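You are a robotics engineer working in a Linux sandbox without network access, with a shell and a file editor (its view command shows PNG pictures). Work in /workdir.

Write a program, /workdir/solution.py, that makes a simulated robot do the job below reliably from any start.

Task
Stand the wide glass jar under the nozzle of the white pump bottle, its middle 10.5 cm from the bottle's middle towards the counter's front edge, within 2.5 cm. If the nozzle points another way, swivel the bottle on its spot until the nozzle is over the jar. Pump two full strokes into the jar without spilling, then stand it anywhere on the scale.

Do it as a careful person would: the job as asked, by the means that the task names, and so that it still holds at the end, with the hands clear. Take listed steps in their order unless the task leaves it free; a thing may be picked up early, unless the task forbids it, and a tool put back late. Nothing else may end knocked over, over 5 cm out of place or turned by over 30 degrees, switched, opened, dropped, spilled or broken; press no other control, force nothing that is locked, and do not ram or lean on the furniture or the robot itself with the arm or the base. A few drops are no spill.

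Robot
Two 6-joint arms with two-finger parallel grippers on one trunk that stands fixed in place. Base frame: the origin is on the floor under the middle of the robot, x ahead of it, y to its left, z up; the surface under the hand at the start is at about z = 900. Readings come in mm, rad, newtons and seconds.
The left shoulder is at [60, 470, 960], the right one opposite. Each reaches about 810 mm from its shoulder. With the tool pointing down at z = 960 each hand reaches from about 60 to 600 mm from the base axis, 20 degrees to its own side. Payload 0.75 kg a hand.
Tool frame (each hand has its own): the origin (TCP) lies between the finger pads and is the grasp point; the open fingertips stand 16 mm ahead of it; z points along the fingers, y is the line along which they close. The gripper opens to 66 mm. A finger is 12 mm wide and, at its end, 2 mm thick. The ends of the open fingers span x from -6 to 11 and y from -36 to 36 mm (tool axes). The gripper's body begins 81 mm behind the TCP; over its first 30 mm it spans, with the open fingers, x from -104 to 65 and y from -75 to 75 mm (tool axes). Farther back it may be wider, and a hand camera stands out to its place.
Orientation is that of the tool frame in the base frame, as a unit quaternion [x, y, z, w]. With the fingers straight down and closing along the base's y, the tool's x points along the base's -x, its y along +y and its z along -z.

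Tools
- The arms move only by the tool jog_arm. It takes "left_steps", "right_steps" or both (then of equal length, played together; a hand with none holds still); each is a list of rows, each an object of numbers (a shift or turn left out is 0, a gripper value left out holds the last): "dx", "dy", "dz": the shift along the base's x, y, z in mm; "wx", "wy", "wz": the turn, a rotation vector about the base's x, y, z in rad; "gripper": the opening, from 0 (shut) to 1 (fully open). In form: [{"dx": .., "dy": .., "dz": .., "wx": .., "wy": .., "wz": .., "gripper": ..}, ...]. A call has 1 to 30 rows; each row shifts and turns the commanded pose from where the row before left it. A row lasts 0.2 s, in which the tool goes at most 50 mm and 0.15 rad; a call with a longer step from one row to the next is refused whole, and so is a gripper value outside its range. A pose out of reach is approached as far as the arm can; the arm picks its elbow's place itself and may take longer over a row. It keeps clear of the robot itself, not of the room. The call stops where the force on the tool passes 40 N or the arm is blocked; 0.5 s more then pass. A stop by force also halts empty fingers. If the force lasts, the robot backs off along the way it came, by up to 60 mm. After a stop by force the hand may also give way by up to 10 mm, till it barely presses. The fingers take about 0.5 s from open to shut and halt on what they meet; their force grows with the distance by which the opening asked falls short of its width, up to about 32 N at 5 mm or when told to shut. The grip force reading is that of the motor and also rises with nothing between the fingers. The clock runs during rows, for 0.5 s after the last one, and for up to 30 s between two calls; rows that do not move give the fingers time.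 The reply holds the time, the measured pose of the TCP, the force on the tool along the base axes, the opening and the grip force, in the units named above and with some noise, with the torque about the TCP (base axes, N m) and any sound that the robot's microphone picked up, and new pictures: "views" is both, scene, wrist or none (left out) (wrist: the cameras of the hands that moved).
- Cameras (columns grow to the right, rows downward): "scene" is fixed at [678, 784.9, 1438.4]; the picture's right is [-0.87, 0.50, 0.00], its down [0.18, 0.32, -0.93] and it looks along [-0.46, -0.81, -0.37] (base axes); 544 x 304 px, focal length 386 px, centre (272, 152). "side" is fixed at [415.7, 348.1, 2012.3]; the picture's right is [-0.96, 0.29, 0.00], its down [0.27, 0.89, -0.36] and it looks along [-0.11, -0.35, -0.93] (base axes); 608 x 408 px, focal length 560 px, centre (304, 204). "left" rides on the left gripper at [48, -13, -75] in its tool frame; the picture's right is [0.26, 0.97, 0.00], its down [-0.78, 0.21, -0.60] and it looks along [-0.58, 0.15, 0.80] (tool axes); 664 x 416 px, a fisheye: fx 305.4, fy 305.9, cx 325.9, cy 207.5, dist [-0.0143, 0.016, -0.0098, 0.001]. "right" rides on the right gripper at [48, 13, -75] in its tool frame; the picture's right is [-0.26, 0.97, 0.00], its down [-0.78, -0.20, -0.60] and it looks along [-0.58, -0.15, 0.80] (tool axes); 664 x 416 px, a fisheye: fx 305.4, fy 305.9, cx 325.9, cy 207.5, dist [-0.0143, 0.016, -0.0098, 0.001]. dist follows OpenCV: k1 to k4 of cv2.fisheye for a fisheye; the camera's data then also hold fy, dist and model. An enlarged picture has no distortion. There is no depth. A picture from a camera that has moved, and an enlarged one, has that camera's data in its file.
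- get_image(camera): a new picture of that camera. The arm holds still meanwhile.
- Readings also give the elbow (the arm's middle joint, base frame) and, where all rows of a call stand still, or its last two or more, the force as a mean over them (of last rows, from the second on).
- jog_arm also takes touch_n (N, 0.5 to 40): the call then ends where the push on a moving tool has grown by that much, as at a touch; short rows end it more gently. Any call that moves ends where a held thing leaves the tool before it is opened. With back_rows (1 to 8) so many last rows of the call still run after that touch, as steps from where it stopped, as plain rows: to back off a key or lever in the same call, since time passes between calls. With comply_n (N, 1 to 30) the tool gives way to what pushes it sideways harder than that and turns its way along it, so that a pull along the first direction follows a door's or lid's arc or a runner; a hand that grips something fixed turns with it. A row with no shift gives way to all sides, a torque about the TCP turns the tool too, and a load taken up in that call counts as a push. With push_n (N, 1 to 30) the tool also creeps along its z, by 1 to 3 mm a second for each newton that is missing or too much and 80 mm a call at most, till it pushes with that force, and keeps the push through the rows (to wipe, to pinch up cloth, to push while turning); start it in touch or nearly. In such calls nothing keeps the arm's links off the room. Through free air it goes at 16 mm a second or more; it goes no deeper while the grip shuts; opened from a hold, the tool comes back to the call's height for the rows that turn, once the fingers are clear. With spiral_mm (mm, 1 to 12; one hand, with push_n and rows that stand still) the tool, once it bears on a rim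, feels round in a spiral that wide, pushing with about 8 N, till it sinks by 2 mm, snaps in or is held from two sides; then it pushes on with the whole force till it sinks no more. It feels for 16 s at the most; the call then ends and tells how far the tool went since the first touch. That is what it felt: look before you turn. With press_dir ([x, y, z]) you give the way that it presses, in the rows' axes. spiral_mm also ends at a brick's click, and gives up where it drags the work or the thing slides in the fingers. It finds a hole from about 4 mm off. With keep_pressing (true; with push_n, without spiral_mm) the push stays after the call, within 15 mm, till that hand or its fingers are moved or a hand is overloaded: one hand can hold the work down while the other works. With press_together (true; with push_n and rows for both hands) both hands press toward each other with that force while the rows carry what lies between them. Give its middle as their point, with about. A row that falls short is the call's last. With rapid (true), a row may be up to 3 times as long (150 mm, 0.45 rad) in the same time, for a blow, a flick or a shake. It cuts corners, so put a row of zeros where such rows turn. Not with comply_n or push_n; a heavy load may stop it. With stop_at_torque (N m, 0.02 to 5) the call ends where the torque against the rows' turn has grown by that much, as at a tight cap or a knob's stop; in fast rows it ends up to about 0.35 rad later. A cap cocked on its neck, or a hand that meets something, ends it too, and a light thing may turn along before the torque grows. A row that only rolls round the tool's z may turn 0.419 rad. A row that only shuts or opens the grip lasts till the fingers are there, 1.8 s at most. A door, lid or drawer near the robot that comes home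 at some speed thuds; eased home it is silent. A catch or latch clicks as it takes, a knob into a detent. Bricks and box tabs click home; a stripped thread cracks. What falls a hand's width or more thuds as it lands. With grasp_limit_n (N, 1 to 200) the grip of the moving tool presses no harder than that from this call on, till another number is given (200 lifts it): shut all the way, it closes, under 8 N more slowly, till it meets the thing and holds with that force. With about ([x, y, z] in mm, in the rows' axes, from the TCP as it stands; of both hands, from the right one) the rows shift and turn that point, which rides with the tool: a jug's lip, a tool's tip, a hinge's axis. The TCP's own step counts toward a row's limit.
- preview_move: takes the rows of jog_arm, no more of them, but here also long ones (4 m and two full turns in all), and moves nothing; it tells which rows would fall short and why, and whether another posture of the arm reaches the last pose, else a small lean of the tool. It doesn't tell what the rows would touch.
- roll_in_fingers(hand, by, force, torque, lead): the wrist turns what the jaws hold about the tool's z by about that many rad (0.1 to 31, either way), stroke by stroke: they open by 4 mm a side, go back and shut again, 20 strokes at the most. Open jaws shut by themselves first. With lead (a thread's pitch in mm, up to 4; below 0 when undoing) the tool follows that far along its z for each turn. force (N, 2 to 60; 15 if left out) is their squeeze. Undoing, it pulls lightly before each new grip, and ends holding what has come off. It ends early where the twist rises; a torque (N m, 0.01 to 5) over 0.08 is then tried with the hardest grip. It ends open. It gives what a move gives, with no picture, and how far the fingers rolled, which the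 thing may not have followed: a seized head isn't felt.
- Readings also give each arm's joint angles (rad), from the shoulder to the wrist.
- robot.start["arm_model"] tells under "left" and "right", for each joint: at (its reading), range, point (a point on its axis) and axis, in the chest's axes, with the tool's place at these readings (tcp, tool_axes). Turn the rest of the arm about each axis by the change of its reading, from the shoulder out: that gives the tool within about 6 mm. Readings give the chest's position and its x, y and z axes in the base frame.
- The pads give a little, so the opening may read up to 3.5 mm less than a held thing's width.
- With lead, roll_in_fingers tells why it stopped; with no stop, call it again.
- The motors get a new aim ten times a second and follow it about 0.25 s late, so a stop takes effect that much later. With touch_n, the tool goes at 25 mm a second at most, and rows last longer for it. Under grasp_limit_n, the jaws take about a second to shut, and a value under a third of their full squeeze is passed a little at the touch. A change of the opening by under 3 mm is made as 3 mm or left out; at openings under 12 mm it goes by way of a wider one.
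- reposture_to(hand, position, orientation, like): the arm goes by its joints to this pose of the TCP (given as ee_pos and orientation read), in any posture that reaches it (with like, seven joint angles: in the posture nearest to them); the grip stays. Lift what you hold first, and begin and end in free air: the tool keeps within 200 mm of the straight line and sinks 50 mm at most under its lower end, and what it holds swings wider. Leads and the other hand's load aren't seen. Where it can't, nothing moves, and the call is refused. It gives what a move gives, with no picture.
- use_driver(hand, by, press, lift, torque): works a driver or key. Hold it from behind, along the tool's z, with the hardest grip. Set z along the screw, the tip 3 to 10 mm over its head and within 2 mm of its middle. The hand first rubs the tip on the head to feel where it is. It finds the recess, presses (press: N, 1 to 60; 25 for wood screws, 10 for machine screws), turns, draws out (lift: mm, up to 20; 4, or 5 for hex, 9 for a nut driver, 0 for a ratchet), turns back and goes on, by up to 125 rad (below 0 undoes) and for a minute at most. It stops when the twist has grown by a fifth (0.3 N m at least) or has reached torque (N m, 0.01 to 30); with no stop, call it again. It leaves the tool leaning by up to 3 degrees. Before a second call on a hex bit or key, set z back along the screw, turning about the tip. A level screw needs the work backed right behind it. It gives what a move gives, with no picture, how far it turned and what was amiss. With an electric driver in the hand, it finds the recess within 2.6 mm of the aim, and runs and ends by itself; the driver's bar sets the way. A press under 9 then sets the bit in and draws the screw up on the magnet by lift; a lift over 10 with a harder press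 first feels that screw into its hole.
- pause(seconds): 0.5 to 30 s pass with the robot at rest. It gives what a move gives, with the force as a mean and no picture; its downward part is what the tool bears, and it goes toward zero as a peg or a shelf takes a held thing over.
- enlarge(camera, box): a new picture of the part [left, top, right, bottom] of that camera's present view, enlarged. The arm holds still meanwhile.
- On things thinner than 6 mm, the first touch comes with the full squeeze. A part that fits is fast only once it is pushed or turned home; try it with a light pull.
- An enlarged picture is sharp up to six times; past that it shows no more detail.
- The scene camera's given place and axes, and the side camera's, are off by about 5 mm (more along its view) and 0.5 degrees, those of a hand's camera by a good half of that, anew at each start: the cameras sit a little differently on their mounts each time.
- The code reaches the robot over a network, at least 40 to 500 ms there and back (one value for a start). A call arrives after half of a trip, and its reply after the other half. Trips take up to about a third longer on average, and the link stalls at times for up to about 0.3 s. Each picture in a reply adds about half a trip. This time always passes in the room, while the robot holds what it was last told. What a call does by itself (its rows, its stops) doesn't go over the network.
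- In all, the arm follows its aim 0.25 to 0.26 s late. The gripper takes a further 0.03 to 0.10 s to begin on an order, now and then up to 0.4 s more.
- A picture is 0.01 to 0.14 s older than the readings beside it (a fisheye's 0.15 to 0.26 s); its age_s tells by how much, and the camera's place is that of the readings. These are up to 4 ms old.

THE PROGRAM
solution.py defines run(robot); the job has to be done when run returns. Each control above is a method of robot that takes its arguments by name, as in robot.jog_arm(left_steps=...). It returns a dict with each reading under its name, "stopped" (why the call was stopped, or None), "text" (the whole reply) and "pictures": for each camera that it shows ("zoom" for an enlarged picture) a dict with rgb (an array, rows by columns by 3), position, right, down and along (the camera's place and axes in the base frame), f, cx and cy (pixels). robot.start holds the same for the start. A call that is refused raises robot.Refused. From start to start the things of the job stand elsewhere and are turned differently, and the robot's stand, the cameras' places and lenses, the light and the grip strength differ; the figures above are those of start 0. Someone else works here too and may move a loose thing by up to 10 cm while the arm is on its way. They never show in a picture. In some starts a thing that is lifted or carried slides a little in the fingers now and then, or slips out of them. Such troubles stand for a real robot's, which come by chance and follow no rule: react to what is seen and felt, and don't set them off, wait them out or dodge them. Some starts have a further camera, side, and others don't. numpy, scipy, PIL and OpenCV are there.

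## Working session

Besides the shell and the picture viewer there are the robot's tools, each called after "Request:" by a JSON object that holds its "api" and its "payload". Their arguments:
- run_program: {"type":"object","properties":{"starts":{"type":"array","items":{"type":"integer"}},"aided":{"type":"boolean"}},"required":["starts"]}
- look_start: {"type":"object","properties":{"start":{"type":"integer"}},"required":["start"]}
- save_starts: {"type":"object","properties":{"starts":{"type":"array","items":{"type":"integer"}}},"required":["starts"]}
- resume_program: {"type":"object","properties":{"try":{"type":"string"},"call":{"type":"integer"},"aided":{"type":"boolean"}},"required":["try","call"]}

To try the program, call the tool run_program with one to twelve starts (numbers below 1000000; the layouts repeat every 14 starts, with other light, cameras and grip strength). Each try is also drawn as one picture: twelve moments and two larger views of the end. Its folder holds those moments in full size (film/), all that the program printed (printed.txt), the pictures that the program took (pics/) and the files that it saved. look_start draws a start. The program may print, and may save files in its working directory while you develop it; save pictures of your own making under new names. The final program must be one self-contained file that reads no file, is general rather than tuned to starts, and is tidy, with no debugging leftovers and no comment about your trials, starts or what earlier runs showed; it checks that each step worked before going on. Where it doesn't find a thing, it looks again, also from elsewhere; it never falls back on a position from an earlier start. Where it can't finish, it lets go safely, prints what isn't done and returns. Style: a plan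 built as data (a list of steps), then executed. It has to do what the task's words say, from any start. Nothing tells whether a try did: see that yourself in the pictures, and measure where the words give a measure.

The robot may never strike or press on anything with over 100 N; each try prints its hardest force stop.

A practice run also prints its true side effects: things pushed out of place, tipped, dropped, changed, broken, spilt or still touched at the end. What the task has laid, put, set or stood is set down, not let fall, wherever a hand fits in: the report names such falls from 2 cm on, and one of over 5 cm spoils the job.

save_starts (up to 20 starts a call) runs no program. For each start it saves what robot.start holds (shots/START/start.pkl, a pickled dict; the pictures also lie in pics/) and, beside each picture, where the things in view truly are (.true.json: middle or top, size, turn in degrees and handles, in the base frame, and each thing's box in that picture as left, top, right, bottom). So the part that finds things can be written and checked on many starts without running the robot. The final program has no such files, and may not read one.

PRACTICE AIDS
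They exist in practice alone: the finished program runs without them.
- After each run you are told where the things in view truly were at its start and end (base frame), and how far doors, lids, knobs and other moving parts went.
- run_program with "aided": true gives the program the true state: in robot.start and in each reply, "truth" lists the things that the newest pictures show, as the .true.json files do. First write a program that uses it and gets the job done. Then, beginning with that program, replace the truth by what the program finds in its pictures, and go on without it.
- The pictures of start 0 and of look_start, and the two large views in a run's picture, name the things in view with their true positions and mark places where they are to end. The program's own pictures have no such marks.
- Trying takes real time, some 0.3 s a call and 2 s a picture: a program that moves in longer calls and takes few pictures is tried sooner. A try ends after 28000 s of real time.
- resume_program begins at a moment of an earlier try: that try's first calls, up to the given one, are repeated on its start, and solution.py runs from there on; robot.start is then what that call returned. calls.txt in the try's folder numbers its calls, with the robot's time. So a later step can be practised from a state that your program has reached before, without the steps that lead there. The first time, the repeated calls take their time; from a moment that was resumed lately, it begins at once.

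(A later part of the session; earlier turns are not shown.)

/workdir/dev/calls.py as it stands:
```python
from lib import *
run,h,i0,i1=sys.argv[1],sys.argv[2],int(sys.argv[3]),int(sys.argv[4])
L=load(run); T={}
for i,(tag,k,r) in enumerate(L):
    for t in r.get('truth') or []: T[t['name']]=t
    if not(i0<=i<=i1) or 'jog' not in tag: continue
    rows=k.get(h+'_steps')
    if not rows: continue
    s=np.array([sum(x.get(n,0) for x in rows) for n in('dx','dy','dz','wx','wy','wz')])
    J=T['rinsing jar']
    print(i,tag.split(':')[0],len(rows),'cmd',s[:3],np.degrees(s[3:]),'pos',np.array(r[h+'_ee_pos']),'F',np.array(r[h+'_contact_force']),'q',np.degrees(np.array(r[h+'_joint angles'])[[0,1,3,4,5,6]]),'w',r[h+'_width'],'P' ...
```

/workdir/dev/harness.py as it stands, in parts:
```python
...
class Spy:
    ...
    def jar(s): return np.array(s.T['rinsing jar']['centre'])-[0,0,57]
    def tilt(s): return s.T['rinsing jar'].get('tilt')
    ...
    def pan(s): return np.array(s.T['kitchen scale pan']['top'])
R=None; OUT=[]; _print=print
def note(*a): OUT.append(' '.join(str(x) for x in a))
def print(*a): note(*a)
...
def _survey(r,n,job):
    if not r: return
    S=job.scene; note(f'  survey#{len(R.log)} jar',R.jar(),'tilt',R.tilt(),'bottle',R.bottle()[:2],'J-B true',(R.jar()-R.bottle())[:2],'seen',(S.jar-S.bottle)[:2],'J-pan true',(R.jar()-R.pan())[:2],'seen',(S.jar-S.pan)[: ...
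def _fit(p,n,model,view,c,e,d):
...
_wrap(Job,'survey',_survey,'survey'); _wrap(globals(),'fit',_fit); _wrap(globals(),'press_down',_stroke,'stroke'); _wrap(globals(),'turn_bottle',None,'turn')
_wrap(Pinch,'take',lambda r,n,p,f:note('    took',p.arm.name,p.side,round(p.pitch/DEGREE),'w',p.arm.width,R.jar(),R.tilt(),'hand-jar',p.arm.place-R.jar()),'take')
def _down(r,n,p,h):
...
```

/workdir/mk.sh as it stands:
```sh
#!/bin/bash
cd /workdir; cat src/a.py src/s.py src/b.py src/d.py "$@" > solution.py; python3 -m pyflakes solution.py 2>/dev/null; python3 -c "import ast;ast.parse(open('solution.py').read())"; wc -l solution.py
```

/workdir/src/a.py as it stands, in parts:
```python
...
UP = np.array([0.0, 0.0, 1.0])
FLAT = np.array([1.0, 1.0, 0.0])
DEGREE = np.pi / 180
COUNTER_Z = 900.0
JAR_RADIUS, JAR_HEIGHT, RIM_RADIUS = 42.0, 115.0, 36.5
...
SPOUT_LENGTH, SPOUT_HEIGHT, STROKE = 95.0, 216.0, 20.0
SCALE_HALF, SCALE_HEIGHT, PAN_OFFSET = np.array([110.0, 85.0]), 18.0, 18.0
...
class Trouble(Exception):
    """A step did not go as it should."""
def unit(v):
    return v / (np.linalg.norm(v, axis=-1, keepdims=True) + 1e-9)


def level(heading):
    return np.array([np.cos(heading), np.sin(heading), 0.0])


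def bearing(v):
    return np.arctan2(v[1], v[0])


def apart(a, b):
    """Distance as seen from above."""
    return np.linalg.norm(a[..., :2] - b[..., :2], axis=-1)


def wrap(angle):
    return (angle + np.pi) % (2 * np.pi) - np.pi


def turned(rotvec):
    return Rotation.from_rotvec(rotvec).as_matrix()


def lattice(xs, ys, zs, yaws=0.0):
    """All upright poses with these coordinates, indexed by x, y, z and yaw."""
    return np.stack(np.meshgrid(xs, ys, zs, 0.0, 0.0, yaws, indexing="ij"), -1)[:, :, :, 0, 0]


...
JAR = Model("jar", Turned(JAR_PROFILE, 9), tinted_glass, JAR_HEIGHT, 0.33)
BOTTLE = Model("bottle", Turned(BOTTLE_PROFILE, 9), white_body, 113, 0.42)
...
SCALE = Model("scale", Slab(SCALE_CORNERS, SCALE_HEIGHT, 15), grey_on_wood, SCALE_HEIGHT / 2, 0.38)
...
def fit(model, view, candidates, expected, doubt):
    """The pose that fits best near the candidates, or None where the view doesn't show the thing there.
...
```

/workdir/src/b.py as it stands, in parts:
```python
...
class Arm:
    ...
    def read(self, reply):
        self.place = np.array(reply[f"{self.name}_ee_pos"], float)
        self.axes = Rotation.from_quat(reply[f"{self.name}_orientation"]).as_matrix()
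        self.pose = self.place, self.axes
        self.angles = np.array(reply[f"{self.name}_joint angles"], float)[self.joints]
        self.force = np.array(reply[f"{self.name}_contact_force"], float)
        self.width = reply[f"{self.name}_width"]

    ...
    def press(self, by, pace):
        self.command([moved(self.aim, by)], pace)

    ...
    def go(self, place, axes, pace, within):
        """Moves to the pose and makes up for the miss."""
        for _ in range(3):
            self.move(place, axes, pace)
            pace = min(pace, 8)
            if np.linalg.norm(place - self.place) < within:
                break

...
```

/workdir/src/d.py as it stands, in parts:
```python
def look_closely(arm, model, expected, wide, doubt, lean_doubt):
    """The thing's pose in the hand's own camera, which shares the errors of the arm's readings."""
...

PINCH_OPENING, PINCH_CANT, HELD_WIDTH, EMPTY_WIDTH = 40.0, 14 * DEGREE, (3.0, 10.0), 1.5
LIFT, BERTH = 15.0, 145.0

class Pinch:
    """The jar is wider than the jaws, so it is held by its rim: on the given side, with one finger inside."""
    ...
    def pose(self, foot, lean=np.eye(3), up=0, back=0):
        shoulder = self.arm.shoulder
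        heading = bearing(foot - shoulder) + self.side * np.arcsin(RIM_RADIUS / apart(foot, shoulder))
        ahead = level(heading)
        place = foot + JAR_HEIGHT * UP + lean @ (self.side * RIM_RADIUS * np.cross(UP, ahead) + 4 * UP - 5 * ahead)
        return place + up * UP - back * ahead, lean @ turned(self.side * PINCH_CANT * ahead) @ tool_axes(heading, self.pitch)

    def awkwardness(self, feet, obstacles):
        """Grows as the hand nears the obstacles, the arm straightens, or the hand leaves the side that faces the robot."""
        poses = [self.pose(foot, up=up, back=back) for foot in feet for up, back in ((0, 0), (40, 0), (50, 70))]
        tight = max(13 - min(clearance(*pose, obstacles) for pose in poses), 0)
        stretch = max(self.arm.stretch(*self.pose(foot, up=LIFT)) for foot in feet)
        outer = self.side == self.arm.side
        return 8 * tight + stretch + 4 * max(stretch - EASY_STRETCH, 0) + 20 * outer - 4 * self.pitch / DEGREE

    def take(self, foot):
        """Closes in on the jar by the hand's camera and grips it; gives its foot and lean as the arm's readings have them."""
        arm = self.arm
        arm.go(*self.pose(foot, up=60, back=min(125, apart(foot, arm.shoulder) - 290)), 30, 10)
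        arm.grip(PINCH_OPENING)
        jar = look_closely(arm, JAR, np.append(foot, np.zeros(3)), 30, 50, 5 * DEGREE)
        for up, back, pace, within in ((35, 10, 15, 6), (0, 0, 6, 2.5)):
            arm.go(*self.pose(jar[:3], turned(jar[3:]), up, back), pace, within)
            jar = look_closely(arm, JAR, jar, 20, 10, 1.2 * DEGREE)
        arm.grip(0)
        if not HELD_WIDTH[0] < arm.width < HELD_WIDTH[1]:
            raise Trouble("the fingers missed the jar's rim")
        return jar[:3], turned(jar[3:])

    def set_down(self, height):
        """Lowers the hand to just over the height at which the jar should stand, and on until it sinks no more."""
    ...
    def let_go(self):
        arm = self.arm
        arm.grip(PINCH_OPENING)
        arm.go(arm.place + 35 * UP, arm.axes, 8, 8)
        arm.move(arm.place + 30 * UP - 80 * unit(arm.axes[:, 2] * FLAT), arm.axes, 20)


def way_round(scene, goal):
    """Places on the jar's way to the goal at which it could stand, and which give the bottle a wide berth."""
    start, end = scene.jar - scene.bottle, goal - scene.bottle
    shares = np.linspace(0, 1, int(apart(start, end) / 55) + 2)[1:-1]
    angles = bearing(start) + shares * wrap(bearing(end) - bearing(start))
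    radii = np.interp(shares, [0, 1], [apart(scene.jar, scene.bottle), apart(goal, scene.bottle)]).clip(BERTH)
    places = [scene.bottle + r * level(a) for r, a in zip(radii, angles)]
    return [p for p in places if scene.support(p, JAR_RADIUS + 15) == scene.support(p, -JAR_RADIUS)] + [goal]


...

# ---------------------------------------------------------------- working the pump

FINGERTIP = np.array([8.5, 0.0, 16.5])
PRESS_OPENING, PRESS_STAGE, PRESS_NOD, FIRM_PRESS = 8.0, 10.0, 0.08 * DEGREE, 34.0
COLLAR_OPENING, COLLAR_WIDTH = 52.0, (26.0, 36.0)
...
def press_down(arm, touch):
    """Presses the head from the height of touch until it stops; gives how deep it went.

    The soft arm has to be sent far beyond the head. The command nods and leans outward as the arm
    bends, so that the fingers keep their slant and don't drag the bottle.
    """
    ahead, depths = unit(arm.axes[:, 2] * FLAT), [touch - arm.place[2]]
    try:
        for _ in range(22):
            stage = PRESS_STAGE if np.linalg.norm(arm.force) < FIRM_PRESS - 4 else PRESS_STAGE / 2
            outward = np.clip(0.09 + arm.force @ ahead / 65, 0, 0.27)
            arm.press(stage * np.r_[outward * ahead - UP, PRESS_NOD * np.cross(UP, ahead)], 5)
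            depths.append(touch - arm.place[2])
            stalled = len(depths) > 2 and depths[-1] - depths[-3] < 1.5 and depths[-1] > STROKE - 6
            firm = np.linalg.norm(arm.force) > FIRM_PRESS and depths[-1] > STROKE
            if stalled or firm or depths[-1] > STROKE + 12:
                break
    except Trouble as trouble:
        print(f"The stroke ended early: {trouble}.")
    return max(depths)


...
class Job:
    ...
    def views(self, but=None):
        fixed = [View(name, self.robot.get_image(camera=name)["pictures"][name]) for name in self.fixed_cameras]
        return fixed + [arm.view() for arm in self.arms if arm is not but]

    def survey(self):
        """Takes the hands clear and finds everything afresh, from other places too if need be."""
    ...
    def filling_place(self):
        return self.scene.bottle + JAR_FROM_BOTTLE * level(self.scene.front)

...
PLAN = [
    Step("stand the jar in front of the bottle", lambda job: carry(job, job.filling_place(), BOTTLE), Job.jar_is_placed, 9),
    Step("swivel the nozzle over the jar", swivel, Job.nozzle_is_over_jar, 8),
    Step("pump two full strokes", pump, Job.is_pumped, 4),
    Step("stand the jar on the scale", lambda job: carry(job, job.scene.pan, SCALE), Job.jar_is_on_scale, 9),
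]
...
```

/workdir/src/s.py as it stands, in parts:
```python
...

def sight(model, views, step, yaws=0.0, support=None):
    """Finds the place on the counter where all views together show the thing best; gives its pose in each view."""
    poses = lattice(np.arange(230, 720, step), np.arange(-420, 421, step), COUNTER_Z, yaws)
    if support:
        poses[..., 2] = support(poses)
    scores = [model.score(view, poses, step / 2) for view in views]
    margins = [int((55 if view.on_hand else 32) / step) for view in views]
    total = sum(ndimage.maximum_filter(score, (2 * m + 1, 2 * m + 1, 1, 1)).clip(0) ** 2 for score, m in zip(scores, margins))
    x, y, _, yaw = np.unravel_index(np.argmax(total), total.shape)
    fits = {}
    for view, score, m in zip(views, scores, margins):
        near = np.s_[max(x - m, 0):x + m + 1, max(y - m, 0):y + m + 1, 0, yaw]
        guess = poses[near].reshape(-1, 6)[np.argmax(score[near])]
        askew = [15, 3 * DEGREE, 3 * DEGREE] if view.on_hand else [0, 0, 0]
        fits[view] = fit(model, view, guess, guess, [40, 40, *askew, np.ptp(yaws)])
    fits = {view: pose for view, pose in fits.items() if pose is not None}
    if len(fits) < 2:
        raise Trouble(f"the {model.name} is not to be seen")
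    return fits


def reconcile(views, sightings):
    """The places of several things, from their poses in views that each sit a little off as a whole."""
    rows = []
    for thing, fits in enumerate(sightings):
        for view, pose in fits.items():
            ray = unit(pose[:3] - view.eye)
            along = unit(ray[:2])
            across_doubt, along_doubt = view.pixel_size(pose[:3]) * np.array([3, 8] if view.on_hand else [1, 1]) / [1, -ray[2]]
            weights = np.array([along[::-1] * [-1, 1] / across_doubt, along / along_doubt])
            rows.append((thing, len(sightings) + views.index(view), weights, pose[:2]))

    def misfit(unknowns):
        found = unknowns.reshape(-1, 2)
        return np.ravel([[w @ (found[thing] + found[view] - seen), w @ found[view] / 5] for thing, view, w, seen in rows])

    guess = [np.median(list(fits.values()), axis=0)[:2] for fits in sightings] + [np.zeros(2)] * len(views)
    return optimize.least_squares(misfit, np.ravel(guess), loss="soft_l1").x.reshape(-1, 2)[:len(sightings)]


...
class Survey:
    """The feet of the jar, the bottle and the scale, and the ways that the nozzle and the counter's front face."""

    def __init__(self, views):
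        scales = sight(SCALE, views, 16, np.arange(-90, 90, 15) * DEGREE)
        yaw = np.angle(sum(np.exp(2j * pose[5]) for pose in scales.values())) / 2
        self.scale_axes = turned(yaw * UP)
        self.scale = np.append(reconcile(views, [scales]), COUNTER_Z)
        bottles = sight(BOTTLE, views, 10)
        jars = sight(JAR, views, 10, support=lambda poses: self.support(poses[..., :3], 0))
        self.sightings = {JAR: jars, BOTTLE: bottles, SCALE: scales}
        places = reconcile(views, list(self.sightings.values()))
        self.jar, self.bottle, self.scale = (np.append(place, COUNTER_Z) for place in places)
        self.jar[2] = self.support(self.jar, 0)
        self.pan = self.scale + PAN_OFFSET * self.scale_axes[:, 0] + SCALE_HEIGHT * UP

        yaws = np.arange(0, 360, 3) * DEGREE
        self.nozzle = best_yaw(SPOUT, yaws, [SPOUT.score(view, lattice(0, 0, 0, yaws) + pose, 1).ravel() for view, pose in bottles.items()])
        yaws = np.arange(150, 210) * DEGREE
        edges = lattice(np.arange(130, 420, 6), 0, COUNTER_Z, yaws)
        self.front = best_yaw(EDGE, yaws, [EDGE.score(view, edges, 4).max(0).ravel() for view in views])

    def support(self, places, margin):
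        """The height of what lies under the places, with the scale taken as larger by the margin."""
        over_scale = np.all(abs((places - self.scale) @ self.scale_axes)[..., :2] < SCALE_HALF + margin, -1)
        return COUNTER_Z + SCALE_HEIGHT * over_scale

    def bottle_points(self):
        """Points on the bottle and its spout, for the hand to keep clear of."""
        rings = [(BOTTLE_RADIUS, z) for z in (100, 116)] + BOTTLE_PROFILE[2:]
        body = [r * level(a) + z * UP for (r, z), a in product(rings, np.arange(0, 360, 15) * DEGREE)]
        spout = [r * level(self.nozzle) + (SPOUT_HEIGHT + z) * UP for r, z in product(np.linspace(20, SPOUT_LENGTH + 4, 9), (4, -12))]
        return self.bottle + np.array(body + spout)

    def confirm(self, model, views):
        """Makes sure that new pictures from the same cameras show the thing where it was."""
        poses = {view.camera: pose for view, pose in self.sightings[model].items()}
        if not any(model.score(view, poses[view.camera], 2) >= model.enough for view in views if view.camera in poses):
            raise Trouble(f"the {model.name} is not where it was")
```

```bash
cd /workdir && python3 dev/calls.py 015_start28 left 96 112 | cut -c1-200;  python3 dev/calls.py 015_start35 left 118 166 | cut -c1-200; python3 dev/calls.py 015_start35 right 10 30 | cut -c1-200; grep "fit#.* jar" runs/015_start35/notes.txt runs/015_start28/notes.txt -h
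```

```text
96 take 10 cmd [  69.  -104.5  -12.7] [-3.   1.5  0.3] pos [ 383.1  -24.7 1056.6] F [-11.3  14.3  -5.1] q [ 51.8  18.6  78.1  24.3  39.8 -11.3] w 40.2 P -0.0 J [415 -14 957] 0 
98 take 7 cmd [ -3.5   0.3 -40.2] [0.3 1.4 0.1] pos [ 380.5  -27.1 1023.3] F [ 2.4 -2.9  7.6] q [ 51.8  20.   82.5  28.8  35.4 -15.6] w 40.2 P -0.0 J [415 -14 957] 0 
99 take 3 cmd [ 1.1  4.7 26.6] [-1.3 -2.3  0.6] pos [ 383.9  -23.6 1024. ] F [ 8.  -8.9 -4.3] q [ 51.8  19.7  82.5  26.2  35.3 -13.2] w 40.2 P -0.0 J [415 -14 957] 0 
100 take 2 cmd [-1.7 -2.1  1.1] [-0.4 -0.3 -1.1] pos [ 381.8  -24.8 1024.9] F [ 7.5 -8.8 -3.6] q [ 51.9  19.6  82.5  26.9  35.3 -14.6] w 40.2 P -0.0 J [415 -14 957] 0 
102 take 4 cmd [0 0 0] [0. 0. 0.] pos [ 381.1  -25.  1026. ] F [ 4.  -5.6 -0.7] q [ 51.9  19.5  82.5  27.3  35.5 -14.9] w 4.3 P -0.0 J [409 -16 958] 0 
103  4 cmd [-0.2 -1.2 25.4] [-0.7 -0.4 -0.3] pos [ 380.5  -27.6 1040.7] F [  0.6  -0.9 -11.7] q [ 51.9  19.5  79.7  26.5  38.3 -13.7] w 4.3 P -0.0 J [407 -19 972] 2 
104  6 cmd [-36.9  33.    6.1] [ 0.9  0.1 -0.5] pos [ 346.4    5.6 1060.7] F [ 12.3 -13.5   2.8] q [ 52.8   9.7  90.1  25.9  37.2 -13.4] w 5.9 P -0.0 J [345  -3 964] 10 
105  5 cmd [-18.3  31.4  -3.7] [-0.1  0.5  0.1] pos [ 345.7    5.6 1063.5] F [ 1.1 -1.3  1.4] q [ 52.8   9.4  90.1  26.   37.2 -13.5] w 0.0 P -0.0 J [326 -25 957] 0 STOP
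106 letgo 4 cmd [0 0 0] [0. 0. 0.] pos [ 345.6    5.6 1063.5] F [ 0.9 -1.6  1.1] q [ 52.8   9.4  90.1  26.1  37.2 -13.6] w 40.2 P -0.0 J [326 -25 957] 0 
107 letgo 8 cmd [-0.5  2.2 66.6] [-2.7 -2.4 -0. ] pos [ 347.7    4.  1114.9] F [ 0.1 -0.6 -8.1] q [52.8  8.1 82.9 22.8 43.  -9.8] w 40.2 P -0.0 J [326 -25 957] 0 
108 letgo 6 cmd [  0.3  -0.5 -48.6] [4.4 3.8 0.3] pos [ 345.5    7.4 1090.6] F [ 1.4 -0.7  6.6] q [52.8  8.9 85.  22.5 43.2 -8.8] w 40.2 P -0.0 J [326 -25 957] 0 
109 letgo 5 cmd [-1.1 -0.1 40. ] [-3.7 -3.2 -0.7] pos [ 347.3    4.8 1104.1] F [ 1.  -2.  -6.6] q [52.8  8.6 83.6 22.6 43.3 -9.6] w 40.2 P -0.0 J [326 -25 957] 0 
110 letgo 6 cmd [-24.4  81.6  16.9] [1.2 0.7 0.2] pos [ 324.6   83.2 1134.5] F [  8.7 -12.6   4.3] q [ 47.6  -5.9  95.6  26.4  47.5 -14.9] w 40.2 P -0.0 J [326 -25 957] 0 
111 survey 7 cmd [-33.7 114.7 117. ] [28.2  1.2  6.9] pos [ 288.1  203.8 1262.5] F [ -7.3   8.5 -16.8] q [ 49.6  -6.3  59.6  -0.4 102.    0.2] w 40.2 P -0.0 J [326 -25 957] 0 
112 survey 4 cmd [0 0 0] [0. 0. 0.] pos [ 287.9  203.7 1262.3] F [ 3.7 -5.6 10.7] q [ 49.6  -6.1  59.3  -0.2 102.3   0.2] w 65.9 P -0.0 J [326 -25 957] 0 
118 take 10 cmd [  74.5 -110.5  -20.9] [ 0.2  1.5 -0.1] pos [ 377.2   12.9 1048.1] F [-10.   11.8  -3.8] q [ 50.6  11.3  91.   24.8  32.3 -12.6] w 39.6 P -0.0 J [414  23 957] 0 
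120 take 7 cmd [  0.3  -4.3 -40.2] [-0.   0.6 -0.5] pos [ 378.2    5.2 1017.6] F [ 1.4 -1.4  9.2] q [ 50.8  14.   93.5  30.5  27.7 -19. ] w 39.6 P -0.0 J [414  23 957] 0 
122 take 4 cmd [0 0 0] [0. 0. 0.] pos [ 378.4    5.2 1015.4] F [1.6 0.3 9. ] q [ 50.8  14.1  93.7  30.8  27.3 -19. ] w 6.0 P -0.0 J [409  26 959] 3 
123  5 cmd [ 0.9 -0.3 44.6] [-2.4 -1.7  0.4] pos [ 378.6    4.7 1025. ] F [  0.6  -1.1 -11.8] q [ 50.7  14.   91.6  28.9  30.2 -16.2] w 5.2 P -0.0 J [406  18 964] 5 
124  3 cmd [-2.1  4.1 -3.6] [ 0.4 -0.9 -0.1] pos [ 378.9    8.5 1027.1] F [ 11.  -11.4  -3.2] q [ 50.7  13.   92.8  28.   29.  -16.2] w 5.2 P -0.0 J [408  21 967] 5 
125  2 cmd [  3.4  -8.6 -10.1] [ 0.5  1.5 -0.2] pos [ 379.3    4.  1034.2] F [-10.9  12.5  -5.5] q [ 50.8  13.3  91.3  28.1  29.8 -15.6] w 5.2 P -0.0 J [408  16 974] 6 
126  5 cmd [-38.2  29.7  25.4] [ 0.5 -0.9 -1.5] pos [ 346.4   27.4 1047.6] F [ 11.5 -14.   -2.9] q [ 52.1   6.   98.2  26.6  30.9 -14.5] w 5.2 P -0.0 J [375  39 987] 5 
127  5 cmd [-20.2  39.6   0.9] [-0.3 -0.8  0.1] pos [ 322.5   66.7 1052.1] F [  9.9 -13.5   0.4] q [ 51.2  -2.6 108.1  28.9  29.9 -18.2] w 5.2 P -0.0 J [352  78 992] 5 
131  16 cmd [ 16.  167.6  -9. ] [ 1.2  0.2 16.9] pos [ 327.4  115.9 1056.7] F [-4.1  1.2 -2.4] q [ 47.  -10.  115.7  28.5  28.7 -17.9] w 0.0 P -0.0 J [344  92 957] 0 STOP
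132 letgo 4 cmd [0 0 0] [0. 0. 0.] pos [ 327.9  116.4 1056.4] F [-0.8  2.5  0.2] q [ 47.  -10.  115.6  28.   28.7 -17.8] w 40.0 P -0.0 J [344  92 957] 0 
133 letgo 7 cmd [ 0.5  1.4 58.5] [-1.8 -2.6 -0.1] pos [ 330.1  114.5 1103.2] F [ 0.9 -1.5 -8.2] q [ 47.  -11.8 109.1  23.4  34.7 -12.8] w 40.0 P -0.0 J [344  92 957] 0 
134 letgo 4 cmd [ -1.3   1.6 -36.6] [3.3 3.5 0.3] pos [ 327.   119.  1084.8] F [-0.2  1.3  4.2] q [ 47.  -11.5 111.2  22.8  34.5 -11.9] w 40.0 P -0.0 J [344  92 957] 0 
135 letgo 6 cmd [-37.5  76.2  41.4] [-1.1 -1.7 -0. ] pos [ 291.9  191.7 1119.2] F [ 7.5 -9.8  4.6] q [ 40.8 -26.9 118.1  25.1  44.2 -16.1] w 40.0 P -0.0 J [344  92 957] 0 
136 survey 6 cmd [-20.5  55.8 139.1] [27.2  6.1  3. ] pos [ 269.4  251.5 1261.4] F [ -5.4   7.3 -13.8] q [ 46.2 -15.5  69.2   0.  101.5   0.2] w 40.0 P -0.0 J [344  92 957] 0 
137 survey 4 cmd [0 0 0] [0. 0. 0.] pos [ 269.5  251.3 1262.3] F [ -6.4   5.8 -13.8] q [ 46.4 -15.2  68.7  -0.2 102.    0.2] w 66.0 P -0.0 J [344  92 957] 0 
142 take 9 cmd [ -34.1  -58.7 -188.9] [-23.9  -1.   -9.3] pos [ 235.8  193.9 1077. ] F [ 2.6 -0.7  6.6] q [ 47.2 -31.6 127.3  24.8  44.2 -16.4] w 66.0 P -0.0 J [344  92 957] 0 
143 take 4 cmd [0 0 0] [0. 0. 0.] pos [ 235.3  193.3 1076.4] F [2.7 1.  5.8] q [ 47.3 -31.6 127.5  25.   43.9 -16.5] w 40.0 P -0.0 J [344  92 957] 0 
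145 take 10 cmd [  76.1 -110.9  -25.9] [0.2 1.8 0.8] pos [ 310.2   84.2 1045.5] F [-8.1 10.8 -5. ] q [ 50.5  -4.4 109.1  26.8  35.9 -16.1] w 40.0 P -0.0 J [344  92 957] 0 
147 take 6 cmd [ -3.1  -3.5 -38.5] [-0.2 -0.3 -0.5] pos [ 309.4   78.3 1016.6] F [ 2.6 -2.3 10.3] q [ 51.   -2.4 113.3  32.9  28.9 -23.7] w 39.6 P -0.0 J [344  92 957] 0 
149 take 4 cmd [0 0 0] [0. 0. 0.] pos [ 309.7   78.7 1014.6] F [ 0.1 -0.2  6.7] q [ 50.9  -2.2 113.5  33.4  28.8 -24. ] w 5.6 P -0.0 J [339  96 958] 0 
150  5 cmd [ 1.3 -0.8 37.2] [-2.1 -1.6 -0. ] pos [ 309.6   78.3 1025.7] F [  2.   -0.9 -11.5] q [ 51.   -2.6 111.4  30.1  31.7 -20. ] w 5.6 P -0.0 J [337  94 967] 3 
154  15 cmd [ 27.6 166.8  10.4] [ 1.6 -0.5 18.3] pos [ 338.8  241.2 1049.3] F [10.4 -8.7 -0.2] q [ 30.6 -23.7 126.9  27.2  37.1 -18.8] w 4.4 P -0.0 J [378 249 992] 26 
155  2 cmd [11.5 -3.9  1. ] [ 0.1 -0.4  0.7] pos [ 344.3  241.4 1052.8] F [-9.3  5.9 -6.9] q [ 30.2 -23.3 126.2  27.2  36.8 -18.9] w 4.4 P -0.0 J [384 250 996] 26 
156  2 cmd [ -6.3   1.6 -13.5] [ 1.   1.5 -0.2] pos [ 342.   242.2 1046. ] F [1.3 2.2 4.1] q [ 30.4 -23.2 127.1  27.   36.5 -18.5] w 4.0 P -0.0 J [381 251 989] 26 
157 down 4 cmd [ 1.7 -0.3 -6.9] [-0.5 -0.3  0.3] pos [ 343.2  240.8 1042.1] F [0.8 0.6 8.8] q [ 30.5 -22.9 128.   28.4  34.7 -20.2] w 4.0 P -0.0 J [383 251 986] 25 
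158 down 2 cmd [ 0.  0. -4.] [0. 0. 0.] pos [ 343.7  240.5 1040.5] F [ 1.2 -0.3 10.6] q [ 30.5 -22.9 128.5  29.   33.8 -20.9] w 4.0 P -0.0 J [385 252 986] 26 
159 down 2 cmd [ 0.  0. -4.] [0. 0. 0.] pos [ 343.8  239.6 1039.8] F [ 3.  -0.9 14. ] q [ 30.6 -22.9 128.9  29.8  32.9 -21.5] w 4.0 P -0.0 J [386 251 986] 26 
160 down 2 cmd [ 1.7 -0.6 15.9] [-1.3 -1.8  0.2] pos [ 344.6  240.1 1040.2] F [ 3.7 -3.9 -1.2] q [ 30.5 -22.9 128.9  29.9  32.7 -21.7] w 4.0 P -0.0 J [386 251 986] 26 
161 letgo 4 cmd [0 0 0] [0. 0. 0.] pos [ 345.3  240.7 1041.2] F [ 0.8  0.4 -2.4] q [ 30.3 -23.  128.9  29.9  32.8 -21.7] w 40.0 P -0.0 J [395 244 982] 13 
162 letgo 6 cmd [ 0.1  1.1 45.7] [-0.6 -1.4  0.2] pos [ 345.6  241.  1080.6] F [ 0.7 -2.8 -9.2] q [ 30.5 -25.1 123.2  24.6  38.7 -15.4] w 40.0 P -0.0 J [388 244 975] 0 
163 letgo 6 cmd [-55.4  63.2  17.9] [ 0.7  1.  -0.2] pos [ 292.8  303.2 1108.9] F [ 8.2 -5.6  4.5] q [ 20.  -40.6 127.4  28.7  53.6 -21.6] w 40.0 P -0.0 J [388 244 975] 0 
164 survey 6 cmd [-72.   37.2 152.6] [24.2  8.8 -2.4] pos [ 217.3  342.8 1262.1] F [ -2.1   5.2 -14.1] q [ 38.9 -31.9  80.8   0.  106.2   0.4] w 40.0 P -0.0 J [388 244 975] 0 
165 survey 4 cmd [0 0 0] [0. 0. 0.] pos [ 217.5  342.2 1262.7] F [ -4.6   1.  -10.4] q [ 39.3 -31.6  80.5  -0.2 106.5   0.5] w 66.0 P -0.0 J [388 244 975] 0 
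10 take 10 cmd [ 87.7  90.7 -15.7] [-0.3  5.4 -2.6] pos [ 343.7  -97.6 1054.1] F [-9.8 -9.2 -6.9] q [ 45.2  -2.3 104.4  27.7  40.9 -14.9] w 40.0 P -0.0 J [ 371 -112  957] 0 
12 take 8 cmd [ -8.9   0.2 -41. ] [ 1.9 -1.6  0.4] pos [ 338.3  -95.9 1021.7] F [4.5 1.9 8.8] q [ 45.9  -2.  112.1  35.5  31.2 -24.3] w 40.0 P -0.0 J [ 371 -112  957] 0 
14 take 4 cmd [0 0 0] [0. 0. 0.] pos [ 337.9  -95.9 1020.6] F [3.6 0.8 8. ] q [ 45.9  -2.  112.3  36.3  31.1 -25.2] w 4.4 P -0.0 J [ 364 -111  959] 2 
15  5 cmd [ 0.5  0.7 38.3] [ 2.1 -1.9  0.3] pos [ 337.7  -95.7 1034.1] F [ -0.6   0.1 -11.8] q [ 46.   -2.8 110.3  33.4  33.5 -21.4] w 4.0 P -0.0 J [ 360 -108  968] 4 
16  6 cmd [  7.5  60.5 -13.2] [-0.  -1.3  3.4] pos [ 343.3  -38.4 1033.5] F [ -8.6 -12.9  -3.6] q [ 50.5   5.6 101.   32.5  31.8 -20.9] w 4.0 P -0.0 J [367 -47 969] 5 
17  6 cmd [ 9.1 48.1  1.3] [-0.2  0.1  1.9] pos [ 353.8   10.  1033.9] F [-10.2 -15.5  -7.6] q [ 53.1  13.9  89.4  28.6  34.1 -16.3] w 4.0 P -0.0 J [378   2 969] 5 
21  6 cmd [39.3 36.6  1.9] [ 0.2  0.  -1.4] pos [ 390.1   49.1 1034.4] F [-15.  -17.9  -7.8] q [ 52.7  24.   74.1  24.7  38.3 -11.6] w 4.0 P -0.0 J [415  42 970] 5 
22 down 4 cmd [ -1.8  -2.  -17.5] [-0.5  0.5 -0. ] pos [ 390.2   49.4 1025. ] F [0.4 1.1 4.5] q [ 52.7  24.5  75.   25.7  37.3 -12.6] w 4.0 P -0.0 J [415  42 960] 5 
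23 down 2 cmd [ 0.  0. -4.] [0. 0. 0.] pos [ 389.6   50.7 1024.3] F [ 5.6  7.9 10.5] q [ 52.7  24.5  75.4  26.5  36.5 -12.9] w 4.0 P -0.0 J [414  43 960] 4 
24 down 3 cmd [-1.2  1.7 21.5] [ 2.  -0.9 -0.2] pos [ 389.6   50.9 1024.2] F [ 1.5  1.6 -2. ] q [ 52.8  24.5  75.5  26.6  36.3 -12.8] w 4.0 P -0.0 J [414  43 960] 4 
25 letgo 4 cmd [0 0 0] [0. 0. 0.] pos [ 389.9   51.1 1025. ] F [-1.1 -0.8 -4.2] q [ 52.7  24.5  75.5  26.6  36.3 -13. ] w 40.0 P -0.0 J [415  47 957] 0 
26 letgo 7 cmd [-1.1 -1.4 54. ] [ 1.5 -1.1  0. ] pos [ 390.9   52.2 1069.4] F [-0.4 -1.6 -8.8] q [52.7 23.4 69.  23.3 42.2 -8.9] w 40.0 P -0.0 J [415  47 957] 0 
27 letgo 5 cmd [  0.5   1.5 -46. ] [-3.1  3.2 -0.3] pos [ 389.6   51.4 1053.7] F [0.5 1.3 4.1] q [52.7 23.8 70.8 23.9 41.3 -8.9] w 40.0 P -0.0 J [415  47 957] 0 
28 letgo 7 cmd [-27.  -82.1  53. ] [ 1.5 -1.7  0.4] pos [ 367.   -25.5 1091.7] F [10.8 14.3  3.9] q [ 48.6   8.   86.9  28.3  42.5 -15.5] w 40.0 P -0.0 J [415  47 957] 0 
29 survey 8 cmd [ -77.5 -147.7  154.7] [-29.   -0.5  -3.3] pos [ 286.2 -178.  1260.6] F [ -5.9  -9.5 -16.5] q [ 52.3  -2.5  55.6  -0.2 102.4   0.4] w 40.0 P -0.0 J [415  47 957] 0 
30 survey 4 cmd [0 0 0] [0. 0. 0.] pos [ 286.2 -178.  1260.4] F [3.5 3.3 7.2] q [ 52.3  -2.5  55.6  -0.2 102.4   0.3] w 66.0 P -0.0 J [415  47 957] 0 
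    fit#10 jar 0.56 err [ 8.3  3.6 -1.4] lean [-1.2  5.5] moved [15.7 -6.  -1.4]
    fit#12 jar 0.38 err [ 0.9 -2.6  0.2] lean [1.1 3.2] moved [-7.4 -6.2  1.6]
    fit#14 jar 0.37 err [ 7.6 -3.3  0. ] lean [2.1 1.8] moved [ 6.7 -0.8 -0.2]
    fit#38 jar 0.52 err [  4.9  -2.1 -11.7] lean [-0.5  3. ] moved [ 13.2 -14.2 -11.7]
    fit#40 jar 0.39 err [-2.4  1.3 -3. ] lean [-0.7  2.5] moved [-7.3  3.4  8.7]
    fit#42 jar 0.37 err [-0.7  1.2 -3.3] lean [-0.6  2.6] moved [ 1.7 -0.1 -0.3]
    fit#118 jar 0.46 err [ 0.3 -0.5 -8.3] lean [1.9 2.5] moved [  7.6 -13.   -8.3]
    fit#120 jar 0.38 err [-1.8 -0.4 -3.5] lean [0.8 2.5] moved [-2.2  0.1  4.8]
    fit#122 jar 0.37 err [ 3.5 -8.3 -4. ] lean [1.6 2.3] moved [ 5.3 -7.9 -0.5]
    fit#145 jar 0.44 err [ 1.5  2.9 -9. ] lean [1.5 2.6] moved [ 9.9 -9.4 -9. ]
    fit#147 jar 0.40 err [ 0.5  1.1 -3.4] lean [0.4 1.3] moved [-1.  -1.8  5.7]
    fit#149 jar 0.39 err [ 3.2 -1.6 -3. ] lean [1.  1.1] moved [ 2.7 -2.8  0.3]
    fit#174 jar 0.51 err [-0.6  2.8 -8.2] lean [-0.3  2.7] moved [  9.3 -11.6  -8.2]
    fit#176 jar 0.41 err [ 2.6 -0.5 -6.1] lean [-0.4  1.5] moved [ 3.3 -3.3  2.1]
    fit#178 jar 0.39 err [ 3.5 -2.3 -3.3] lean [1.  0.2] moved [ 0.9 -1.7  2.8]
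    fit#10 jar 0.52 err [-3.  -5.7 -8.8] lean [1.6 5.5] moved [-0.5 -7.4 -8.8]
    fit#12 jar 0.47 err [-2.2 -4.5 -4.2] lean [1.7 5.3] moved [0.8 1.2 4.6]
    fit#14 jar 0.46 err [ 1.4 -5.7 -3.3] lean [2.  5.6] moved [ 3.6 -1.3  0.9]
    fit#96 jar 0.48 err [ 5.6 -2.2  2.1] lean [-1.5  1.8] moved [ 5.7 -5.2  2.1]
    fit#98 jar 0.38 err [0.4 4.1 4.1] lean [-1.7  1.9] moved [-5.1  6.3  2. ]
    fit#102 jar 0.40 err [1.6 4.7 4.7] lean [-1.7  1.7] moved [1.1 0.6 0.6]
    fit#120 jar 0.47 err [ 2.4 -1.6  3.1] lean [0.1 0.7] moved [ 2.9 -2.7  3.1]
    fit#122 jar 0.44 err [ 4.6 -0.9  0.2] lean [-1.   0.6] moved [ 2.2  0.7 -2.9]
    fit#126 jar 0.38 err [3.3 4.7 4.1] lean [-1.9  1.5] moved [-1.3  5.6  3.9]
```

```bash
cd /workdir && python3 - <<'EOF'
s=open('src/s.py').read()
old=s[s.index("def sight("):s.index("def reconcile")]
new='''def counter(step, yaws=0.0):
    return lattice(np.arange(230, 720, step), np.arange(-420, 421, step), COUNTER_Z, yaws)


def sight(model, views, poses):
    """Finds where in the lattice of poses all views together show the thing best; gives its pose in each view."""
    step = apart(poses[0, 0, 0, 0], poses[1, 0, 0, 0])
    scores = [model.score(view, poses, step / 2) for view in views]
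    margins = [int((55 if view.on_hand else 32) / step) for view in views]
    total = sum(ndimage.maximum_filter(score, (2 * m + 1, 2 * m + 1, 1, 1)).clip(0) ** 2 for score, m in zip(scores, margins))
    x, y, layer, yaw = np.unravel_index(np.argmax(total), total.shape)
    fits = {}
    for view, score, m in zip(views, scores, margins):
        near = np.s_[max(x - m, 0):x + m + 1, max(y - m, 0):y + m + 1, layer, yaw]
        guess = poses[near].reshape(-1, 6)[np.argmax(score[near])]
        askew = [15, 3 * DEGREE, 3 * DEGREE] if view.on_hand else [0, 0, 0]
        fits[view] = fit(model, view, guess, guess, [40, 40, *askew, np.ptp(poses[..., 5])])
    fits = {view: pose for view, pose in fits.items() if pose is not None}
    if len(fits) < 2:
        raise Trouble(f"the {model.name} is not to be seen")
    return fits


'''
s=s.replace(old,new)
s=s.replace("sight(SCALE, views, 16, np.arange(-90, 90, 15) * DEGREE)","sight(SCALE, views, counter(16, np.arange(-90, 90, 15) * DEGREE))")
s=s.replace("sight(BOTTLE, views, 10)","sight(BOTTLE, views, counter(10))")
s=s.replace("sight(JAR, views, 10, support=lambda poses: self.support(poses[..., :3], 0))","sight(JAR, views, np.concatenate([self.jar_poses(tilt * DEGREE) for tilt in (0, 14, 21)], 2))")
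s=s.replace('''        self.jar[2] = self.support(self.jar, 0)
''','''        tilt = np.median(list(jars.values()), axis=0)[3:]
        leaning = np.linalg.norm(tilt) > 9 * DEGREE
        self.jar[2], self.tilt = self.support(self.jar, 0) + leaning * LEANING_RISE, leaning * tilt
''')
s=s.replace('''    def bottle_points(self):''','''    def jar_poses(self, tilt):
        """The jar all over the counter and the scale; where it could have come down on the scale's edge, leaning by the tilt."""
        poses = counter(10)
        local = (poses[..., :3] - self.scale) @ self.scale_axes
        outward = (np.sign(local[..., :2]) * (abs(local[..., :2]) - SCALE_HALF).clip(0)) @ self.scale_axes.T[:2]
        leaning = (tilt > 0) & (abs(np.linalg.norm(outward, axis=-1) - 58) < 35)
        poses[..., 2] = self.support(poses[..., :3], 0) + leaning * LEANING_RISE
        poses[leaning, 3:] = tilt * np.cross(UP, unit(outward[leaning]))
        return poses

    def bottle_points(self):''')
s=s.replace('''def counter(step''','''LEANING_RISE = 7.0


def counter(step''')
s=s.replace("The feet of the jar, the bottle and the scale, and the ways","The feet of the jar, the bottle and the scale, the jar's tilt, and the ways")
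open('src/s.py','w').write(s)

d=open('src/d.py').read()
d=d.replace("= 40.0, 14 * DEGREE, (3.0","= 40.0, 17 * DEGREE, (3.0").replace("LIFT, BERTH = 15.0, 145.0","LIFT, BERTH = 19.0, 145.0")
d=d.replace("    def take(self, foot):","    def take(self, foot, tilt):").replace("look_closely(arm, JAR, np.append(foot, np.zeros(3)), 30, 50","look_closely(arm, JAR, np.append(foot, tilt), 30, 50")
d=d.replace("arm.go(arm.place + 35 * UP, arm.axes, 8, 8)","arm.go(arm.place + 40 * UP, arm.axes, 8, 16)")
old=d[d.index("def way_round"):d.index("# ---------------------------------------------------------------- working the pump")]
new='''def way_round(bottle, start, goal):
    """Places between start and goal that give the bottle a wide berth."""
    shares = np.linspace(0, 1, int(apart(start, goal) / 55) + 2)[1:-1]
    angles = bearing(start - bottle) + shares * wrap(bearing(goal - bottle) - bearing(start - bottle))
    radii = np.interp(shares, [0, 1], [apart(start, bottle), apart(goal, bottle)]).clip(BERTH)
    return [bottle + r * level(a) for r, a in zip(radii, angles)]


def carry(job, goal):
    """Stands the jar at the goal. It halts only where the jar could stand, and sets it down there if the hold gets poor."""
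    scene = job.scene
    pinches = [Pinch(*choice) for choice in product(job.arms, (-1, 1), (45 * DEGREE, 40 * DEGREE))]
    pinch = min(pinches, key=lambda pinch: pinch.awkwardness((scene.jar, goal), scene.bottle_points()))
    arm, way = pinch.arm, way_round(scene.bottle, scene.jar, goal)
    height = scene.support(np.array([scene.jar, *way, goal]), JAR_RADIUS + 20).max() + LIFT
    halts = [place for place in way if scene.support(place, JAR_RADIUS + 15) == scene.support(place, -JAR_RADIUS)]
    try:
        foot, lean = pinch.take(scene.jar, scene.tilt)
        bias, lean, over = foot - scene.jar, lean @ turned(-scene.tilt), scene.jar
        try:
            for place in [scene.jar, *halts, goal]:
                if arm.width < HELD_WIDTH[0]:
                    raise Trouble("the jar slides in the fingers")
                if place is goal:
                    scene.confirm(BOTTLE, job.views(but=arm))
                arm.go(*pinch.pose(place * FLAT + height * UP + bias, lean), 12, 3 if place is goal else 7)
                over = place
        finally:
            if arm.width > EMPTY_WIDTH:
                pinch.set_down(pinch.pose(over * FLAT + scene.support(over, 0) * UP + bias, lean)[0][2])
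    finally:
        pinch.let_go()
    job.focus = (goal + scene.bottle) / 2


'''
d=d.replace(old,new)
d=d.replace("carry(job, job.filling_place(), BOTTLE)","carry(job, job.filling_place())").replace("carry(job, job.scene.pan, SCALE)","carry(job, job.scene.pan)")
old=d[d.index("    ahead, depths = unit"):d.index("    except Trouble as trouble:\n        print(f\"The stroke")]
new='''    ahead, sent, depths = unit(arm.axes[:, 2] * FLAT), [0], [touch - arm.place[2]]
    try:
        while sent[-1] < 200 and depths[-1] < STROKE + 12:
            stage = PRESS_STAGE if np.linalg.norm(arm.force) < FIRM_PRESS - 8 else PRESS_STAGE / 2
            outward = np.clip(0.09 + arm.force @ ahead / 65, 0, 0.27)
            arm.press(stage * np.r_[outward * ahead - UP, PRESS_NOD * np.cross(UP, ahead)], 5)
            sent.append(sent[-1] + stage)
            depths.append(touch - arm.place[2])
            stalled = depths[-1] > STROKE - 6 and depths[-1] - np.interp(sent[-1] - 15, sent, depths) < 1.2
            if stalled or (depths[-1] > STROKE + 1 and np.linalg.norm(arm.force) > FIRM_PRESS):
                break
'''
d=d.replace(old,new).replace("0.08 * DEGREE, 34.0","0.08 * DEGREE, 36.0")
open('src/d.py','w').write(d)
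h=open('dev/harness.py').read()
h=h.replace("lambda r,n,p,f:note('    took'","lambda r,n,p,f,t:note('    took'")
h=h.replace("[len(f) for f in S.sightings.values()])","[len(f) for f in S.sightings.values()],np.degrees(S.tilt[:2]) if S.tilt.any() else '')")
open('dev/harness.py','w').write(h)
EOF
cat > dev/x_edge.py <<'EOF'


def _main(R):
    # experiment: let the jar fall on the scale's edge, then have it carried to the pan
    job=Job(R)
    for d in (12,30,3,22):
        job.survey(); sc=job.scene
        goal=sc.pan+[10,-(85+d),0]
        old=Pinch.set_down; Pinch.set_down=lambda *a: None
        try: carry(job,goal)
        except Trouble as t: note('trouble',t)
        Pinch.set_down=old
        R.pause(seconds=1); note('DROPPED',d,R.jar(),R.tilt(),'edge y',R.pan()[1]-85)
        for k in range(3):
            if not job.survey(): return
            if apart(job.scene.jar,job.scene.pan)<30: break
            try: carry(job,job.scene.pan)
            except Trouble as t: note('trouble',t)
EOF
./mk.sh dev/harness.py dev/x_edge.py
```

```text
936 solution.py
```

Request:
{"api": "run_program", "payload": {"starts": [32], "aided": true}}

```text
start 32: the program ran to its end; ended at 300 s after 227 calls; force stops 0; side effects: none; picture: runs/016_start32/film.png
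truly, at the start (base frame, mm): rinsing jar middle [325.0, -120.0, 957.0], turned -90.0 degrees; supply counter top [490.0, 50.0, 900.0], turned -90.0 degrees; pouring medium pump middle [535.0, 35.0, 1114.0], slid to -0.0 (shut 0.0, open 20.0); kitchen scale pan top [383.0, 250.0, 918.0], turned -90.0 degrees; lid middle [433.0, 501.0, 1041.0], turned -98.0 degrees; lid middle [424.0, 406.0, 1041.0], turned -67.0 degrees; large paint bottle middle [433.0, 501.0, 974.0], turned -98.0 degrees; large paint bottle middle [424.0, 406.0, 974.0], turned -67.0 degrees; lid middle [455.0, 626.0, 1041.0], turned -94.0 degrees; large paint bottle middle [455.0, 626.0, 974.0], turned -94.0 degrees; kitchen scale middle [365.0, 250.0, 909.0], turned -90.0 degrees; painting rag middle [531.0, -511.0, 901.0], its own corners [[360.0, -369.0, 902.0], [389.0, -671.0, 902.0], [692.0, -647.0, 901.0], [663.0, -346.0, 901.0]], 100% lying open; kitchen scale tare button middle [279.0, 195.0, 919.0], slid to -0.0 (shut 0.0, open 2.0); art brush middle [635.0, -269.0, 1026.0], turned -72.0 degrees; art brush middle [645.0, -262.0, 1026.0], turned -40.0 degrees; art brush middle [650.0, -245.0, 1026.0], turned 8.0 degrees
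truly, at the end (base frame, mm): rinsing jar middle [382.0, 236.0, 975.0], turned -1.0 degrees; supply counter top [490.0, 50.0, 900.0], turned -90.0 degrees; pouring medium pump middle [535.0, 35.0, 1114.0], slid to -0.0 (shut 0.0, open 20.0); kitchen scale pan top [383.0, 250.0, 918.0], turned -90.0 degrees; lid middle [424.0, 406.0, 1041.0], turned -67.0 degrees; lid middle [433.0, 501.0, 1041.0], turned -98.0 degrees; large paint bottle middle [424.0, 406.0, 974.0], turned -67.0 degrees; kitchen scale tare button middle [279.0, 195.0, 919.0], slid to -0.0 (shut 0.0, open 2.0); kitchen scale middle [365.0, 250.0, 909.0], turned -90.0 degrees; large paint bottle middle [433.0, 501.0, 974.0], turned -98.0 degrees; art brush middle [635.0, -269.0, 1026.0], turned -72.0 degrees; lid middle [455.0, 626.0, 1041.0], turned -94.0 degrees; art brush middle [643.0, -235.0, 1024.0], turned 5.0 degrees; art brush middle [645.0, -262.0, 1026.0], turned -40.0 degrees; art brush middle [650.0, -245.0, 1026.0], turned 8.0 degrees; pouring medium bottle middle [552.0, 35.0, 991.0], turned -90.0 degrees
truly, parts that move: pouring medium pump slides from 0 (shut) to 20 (open) mm: -0 at the start, -0 to -0 on the way, -0 at the end; kitchen scale tare button slides from 0 (shut) to 2 (open) mm: -0 at the start, -0 to -0 on the way, -0 at the end
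  survey#228 jar [382. 236. 918.] tilt 0 bottle [552.  35.] J-B true [-170.  201.] seen [-170.2  200.6] J-pan true [ -1. -14.] seen [ -0.  -14.5] nozzle 183/180 front 181 [3, 4, 3]
```

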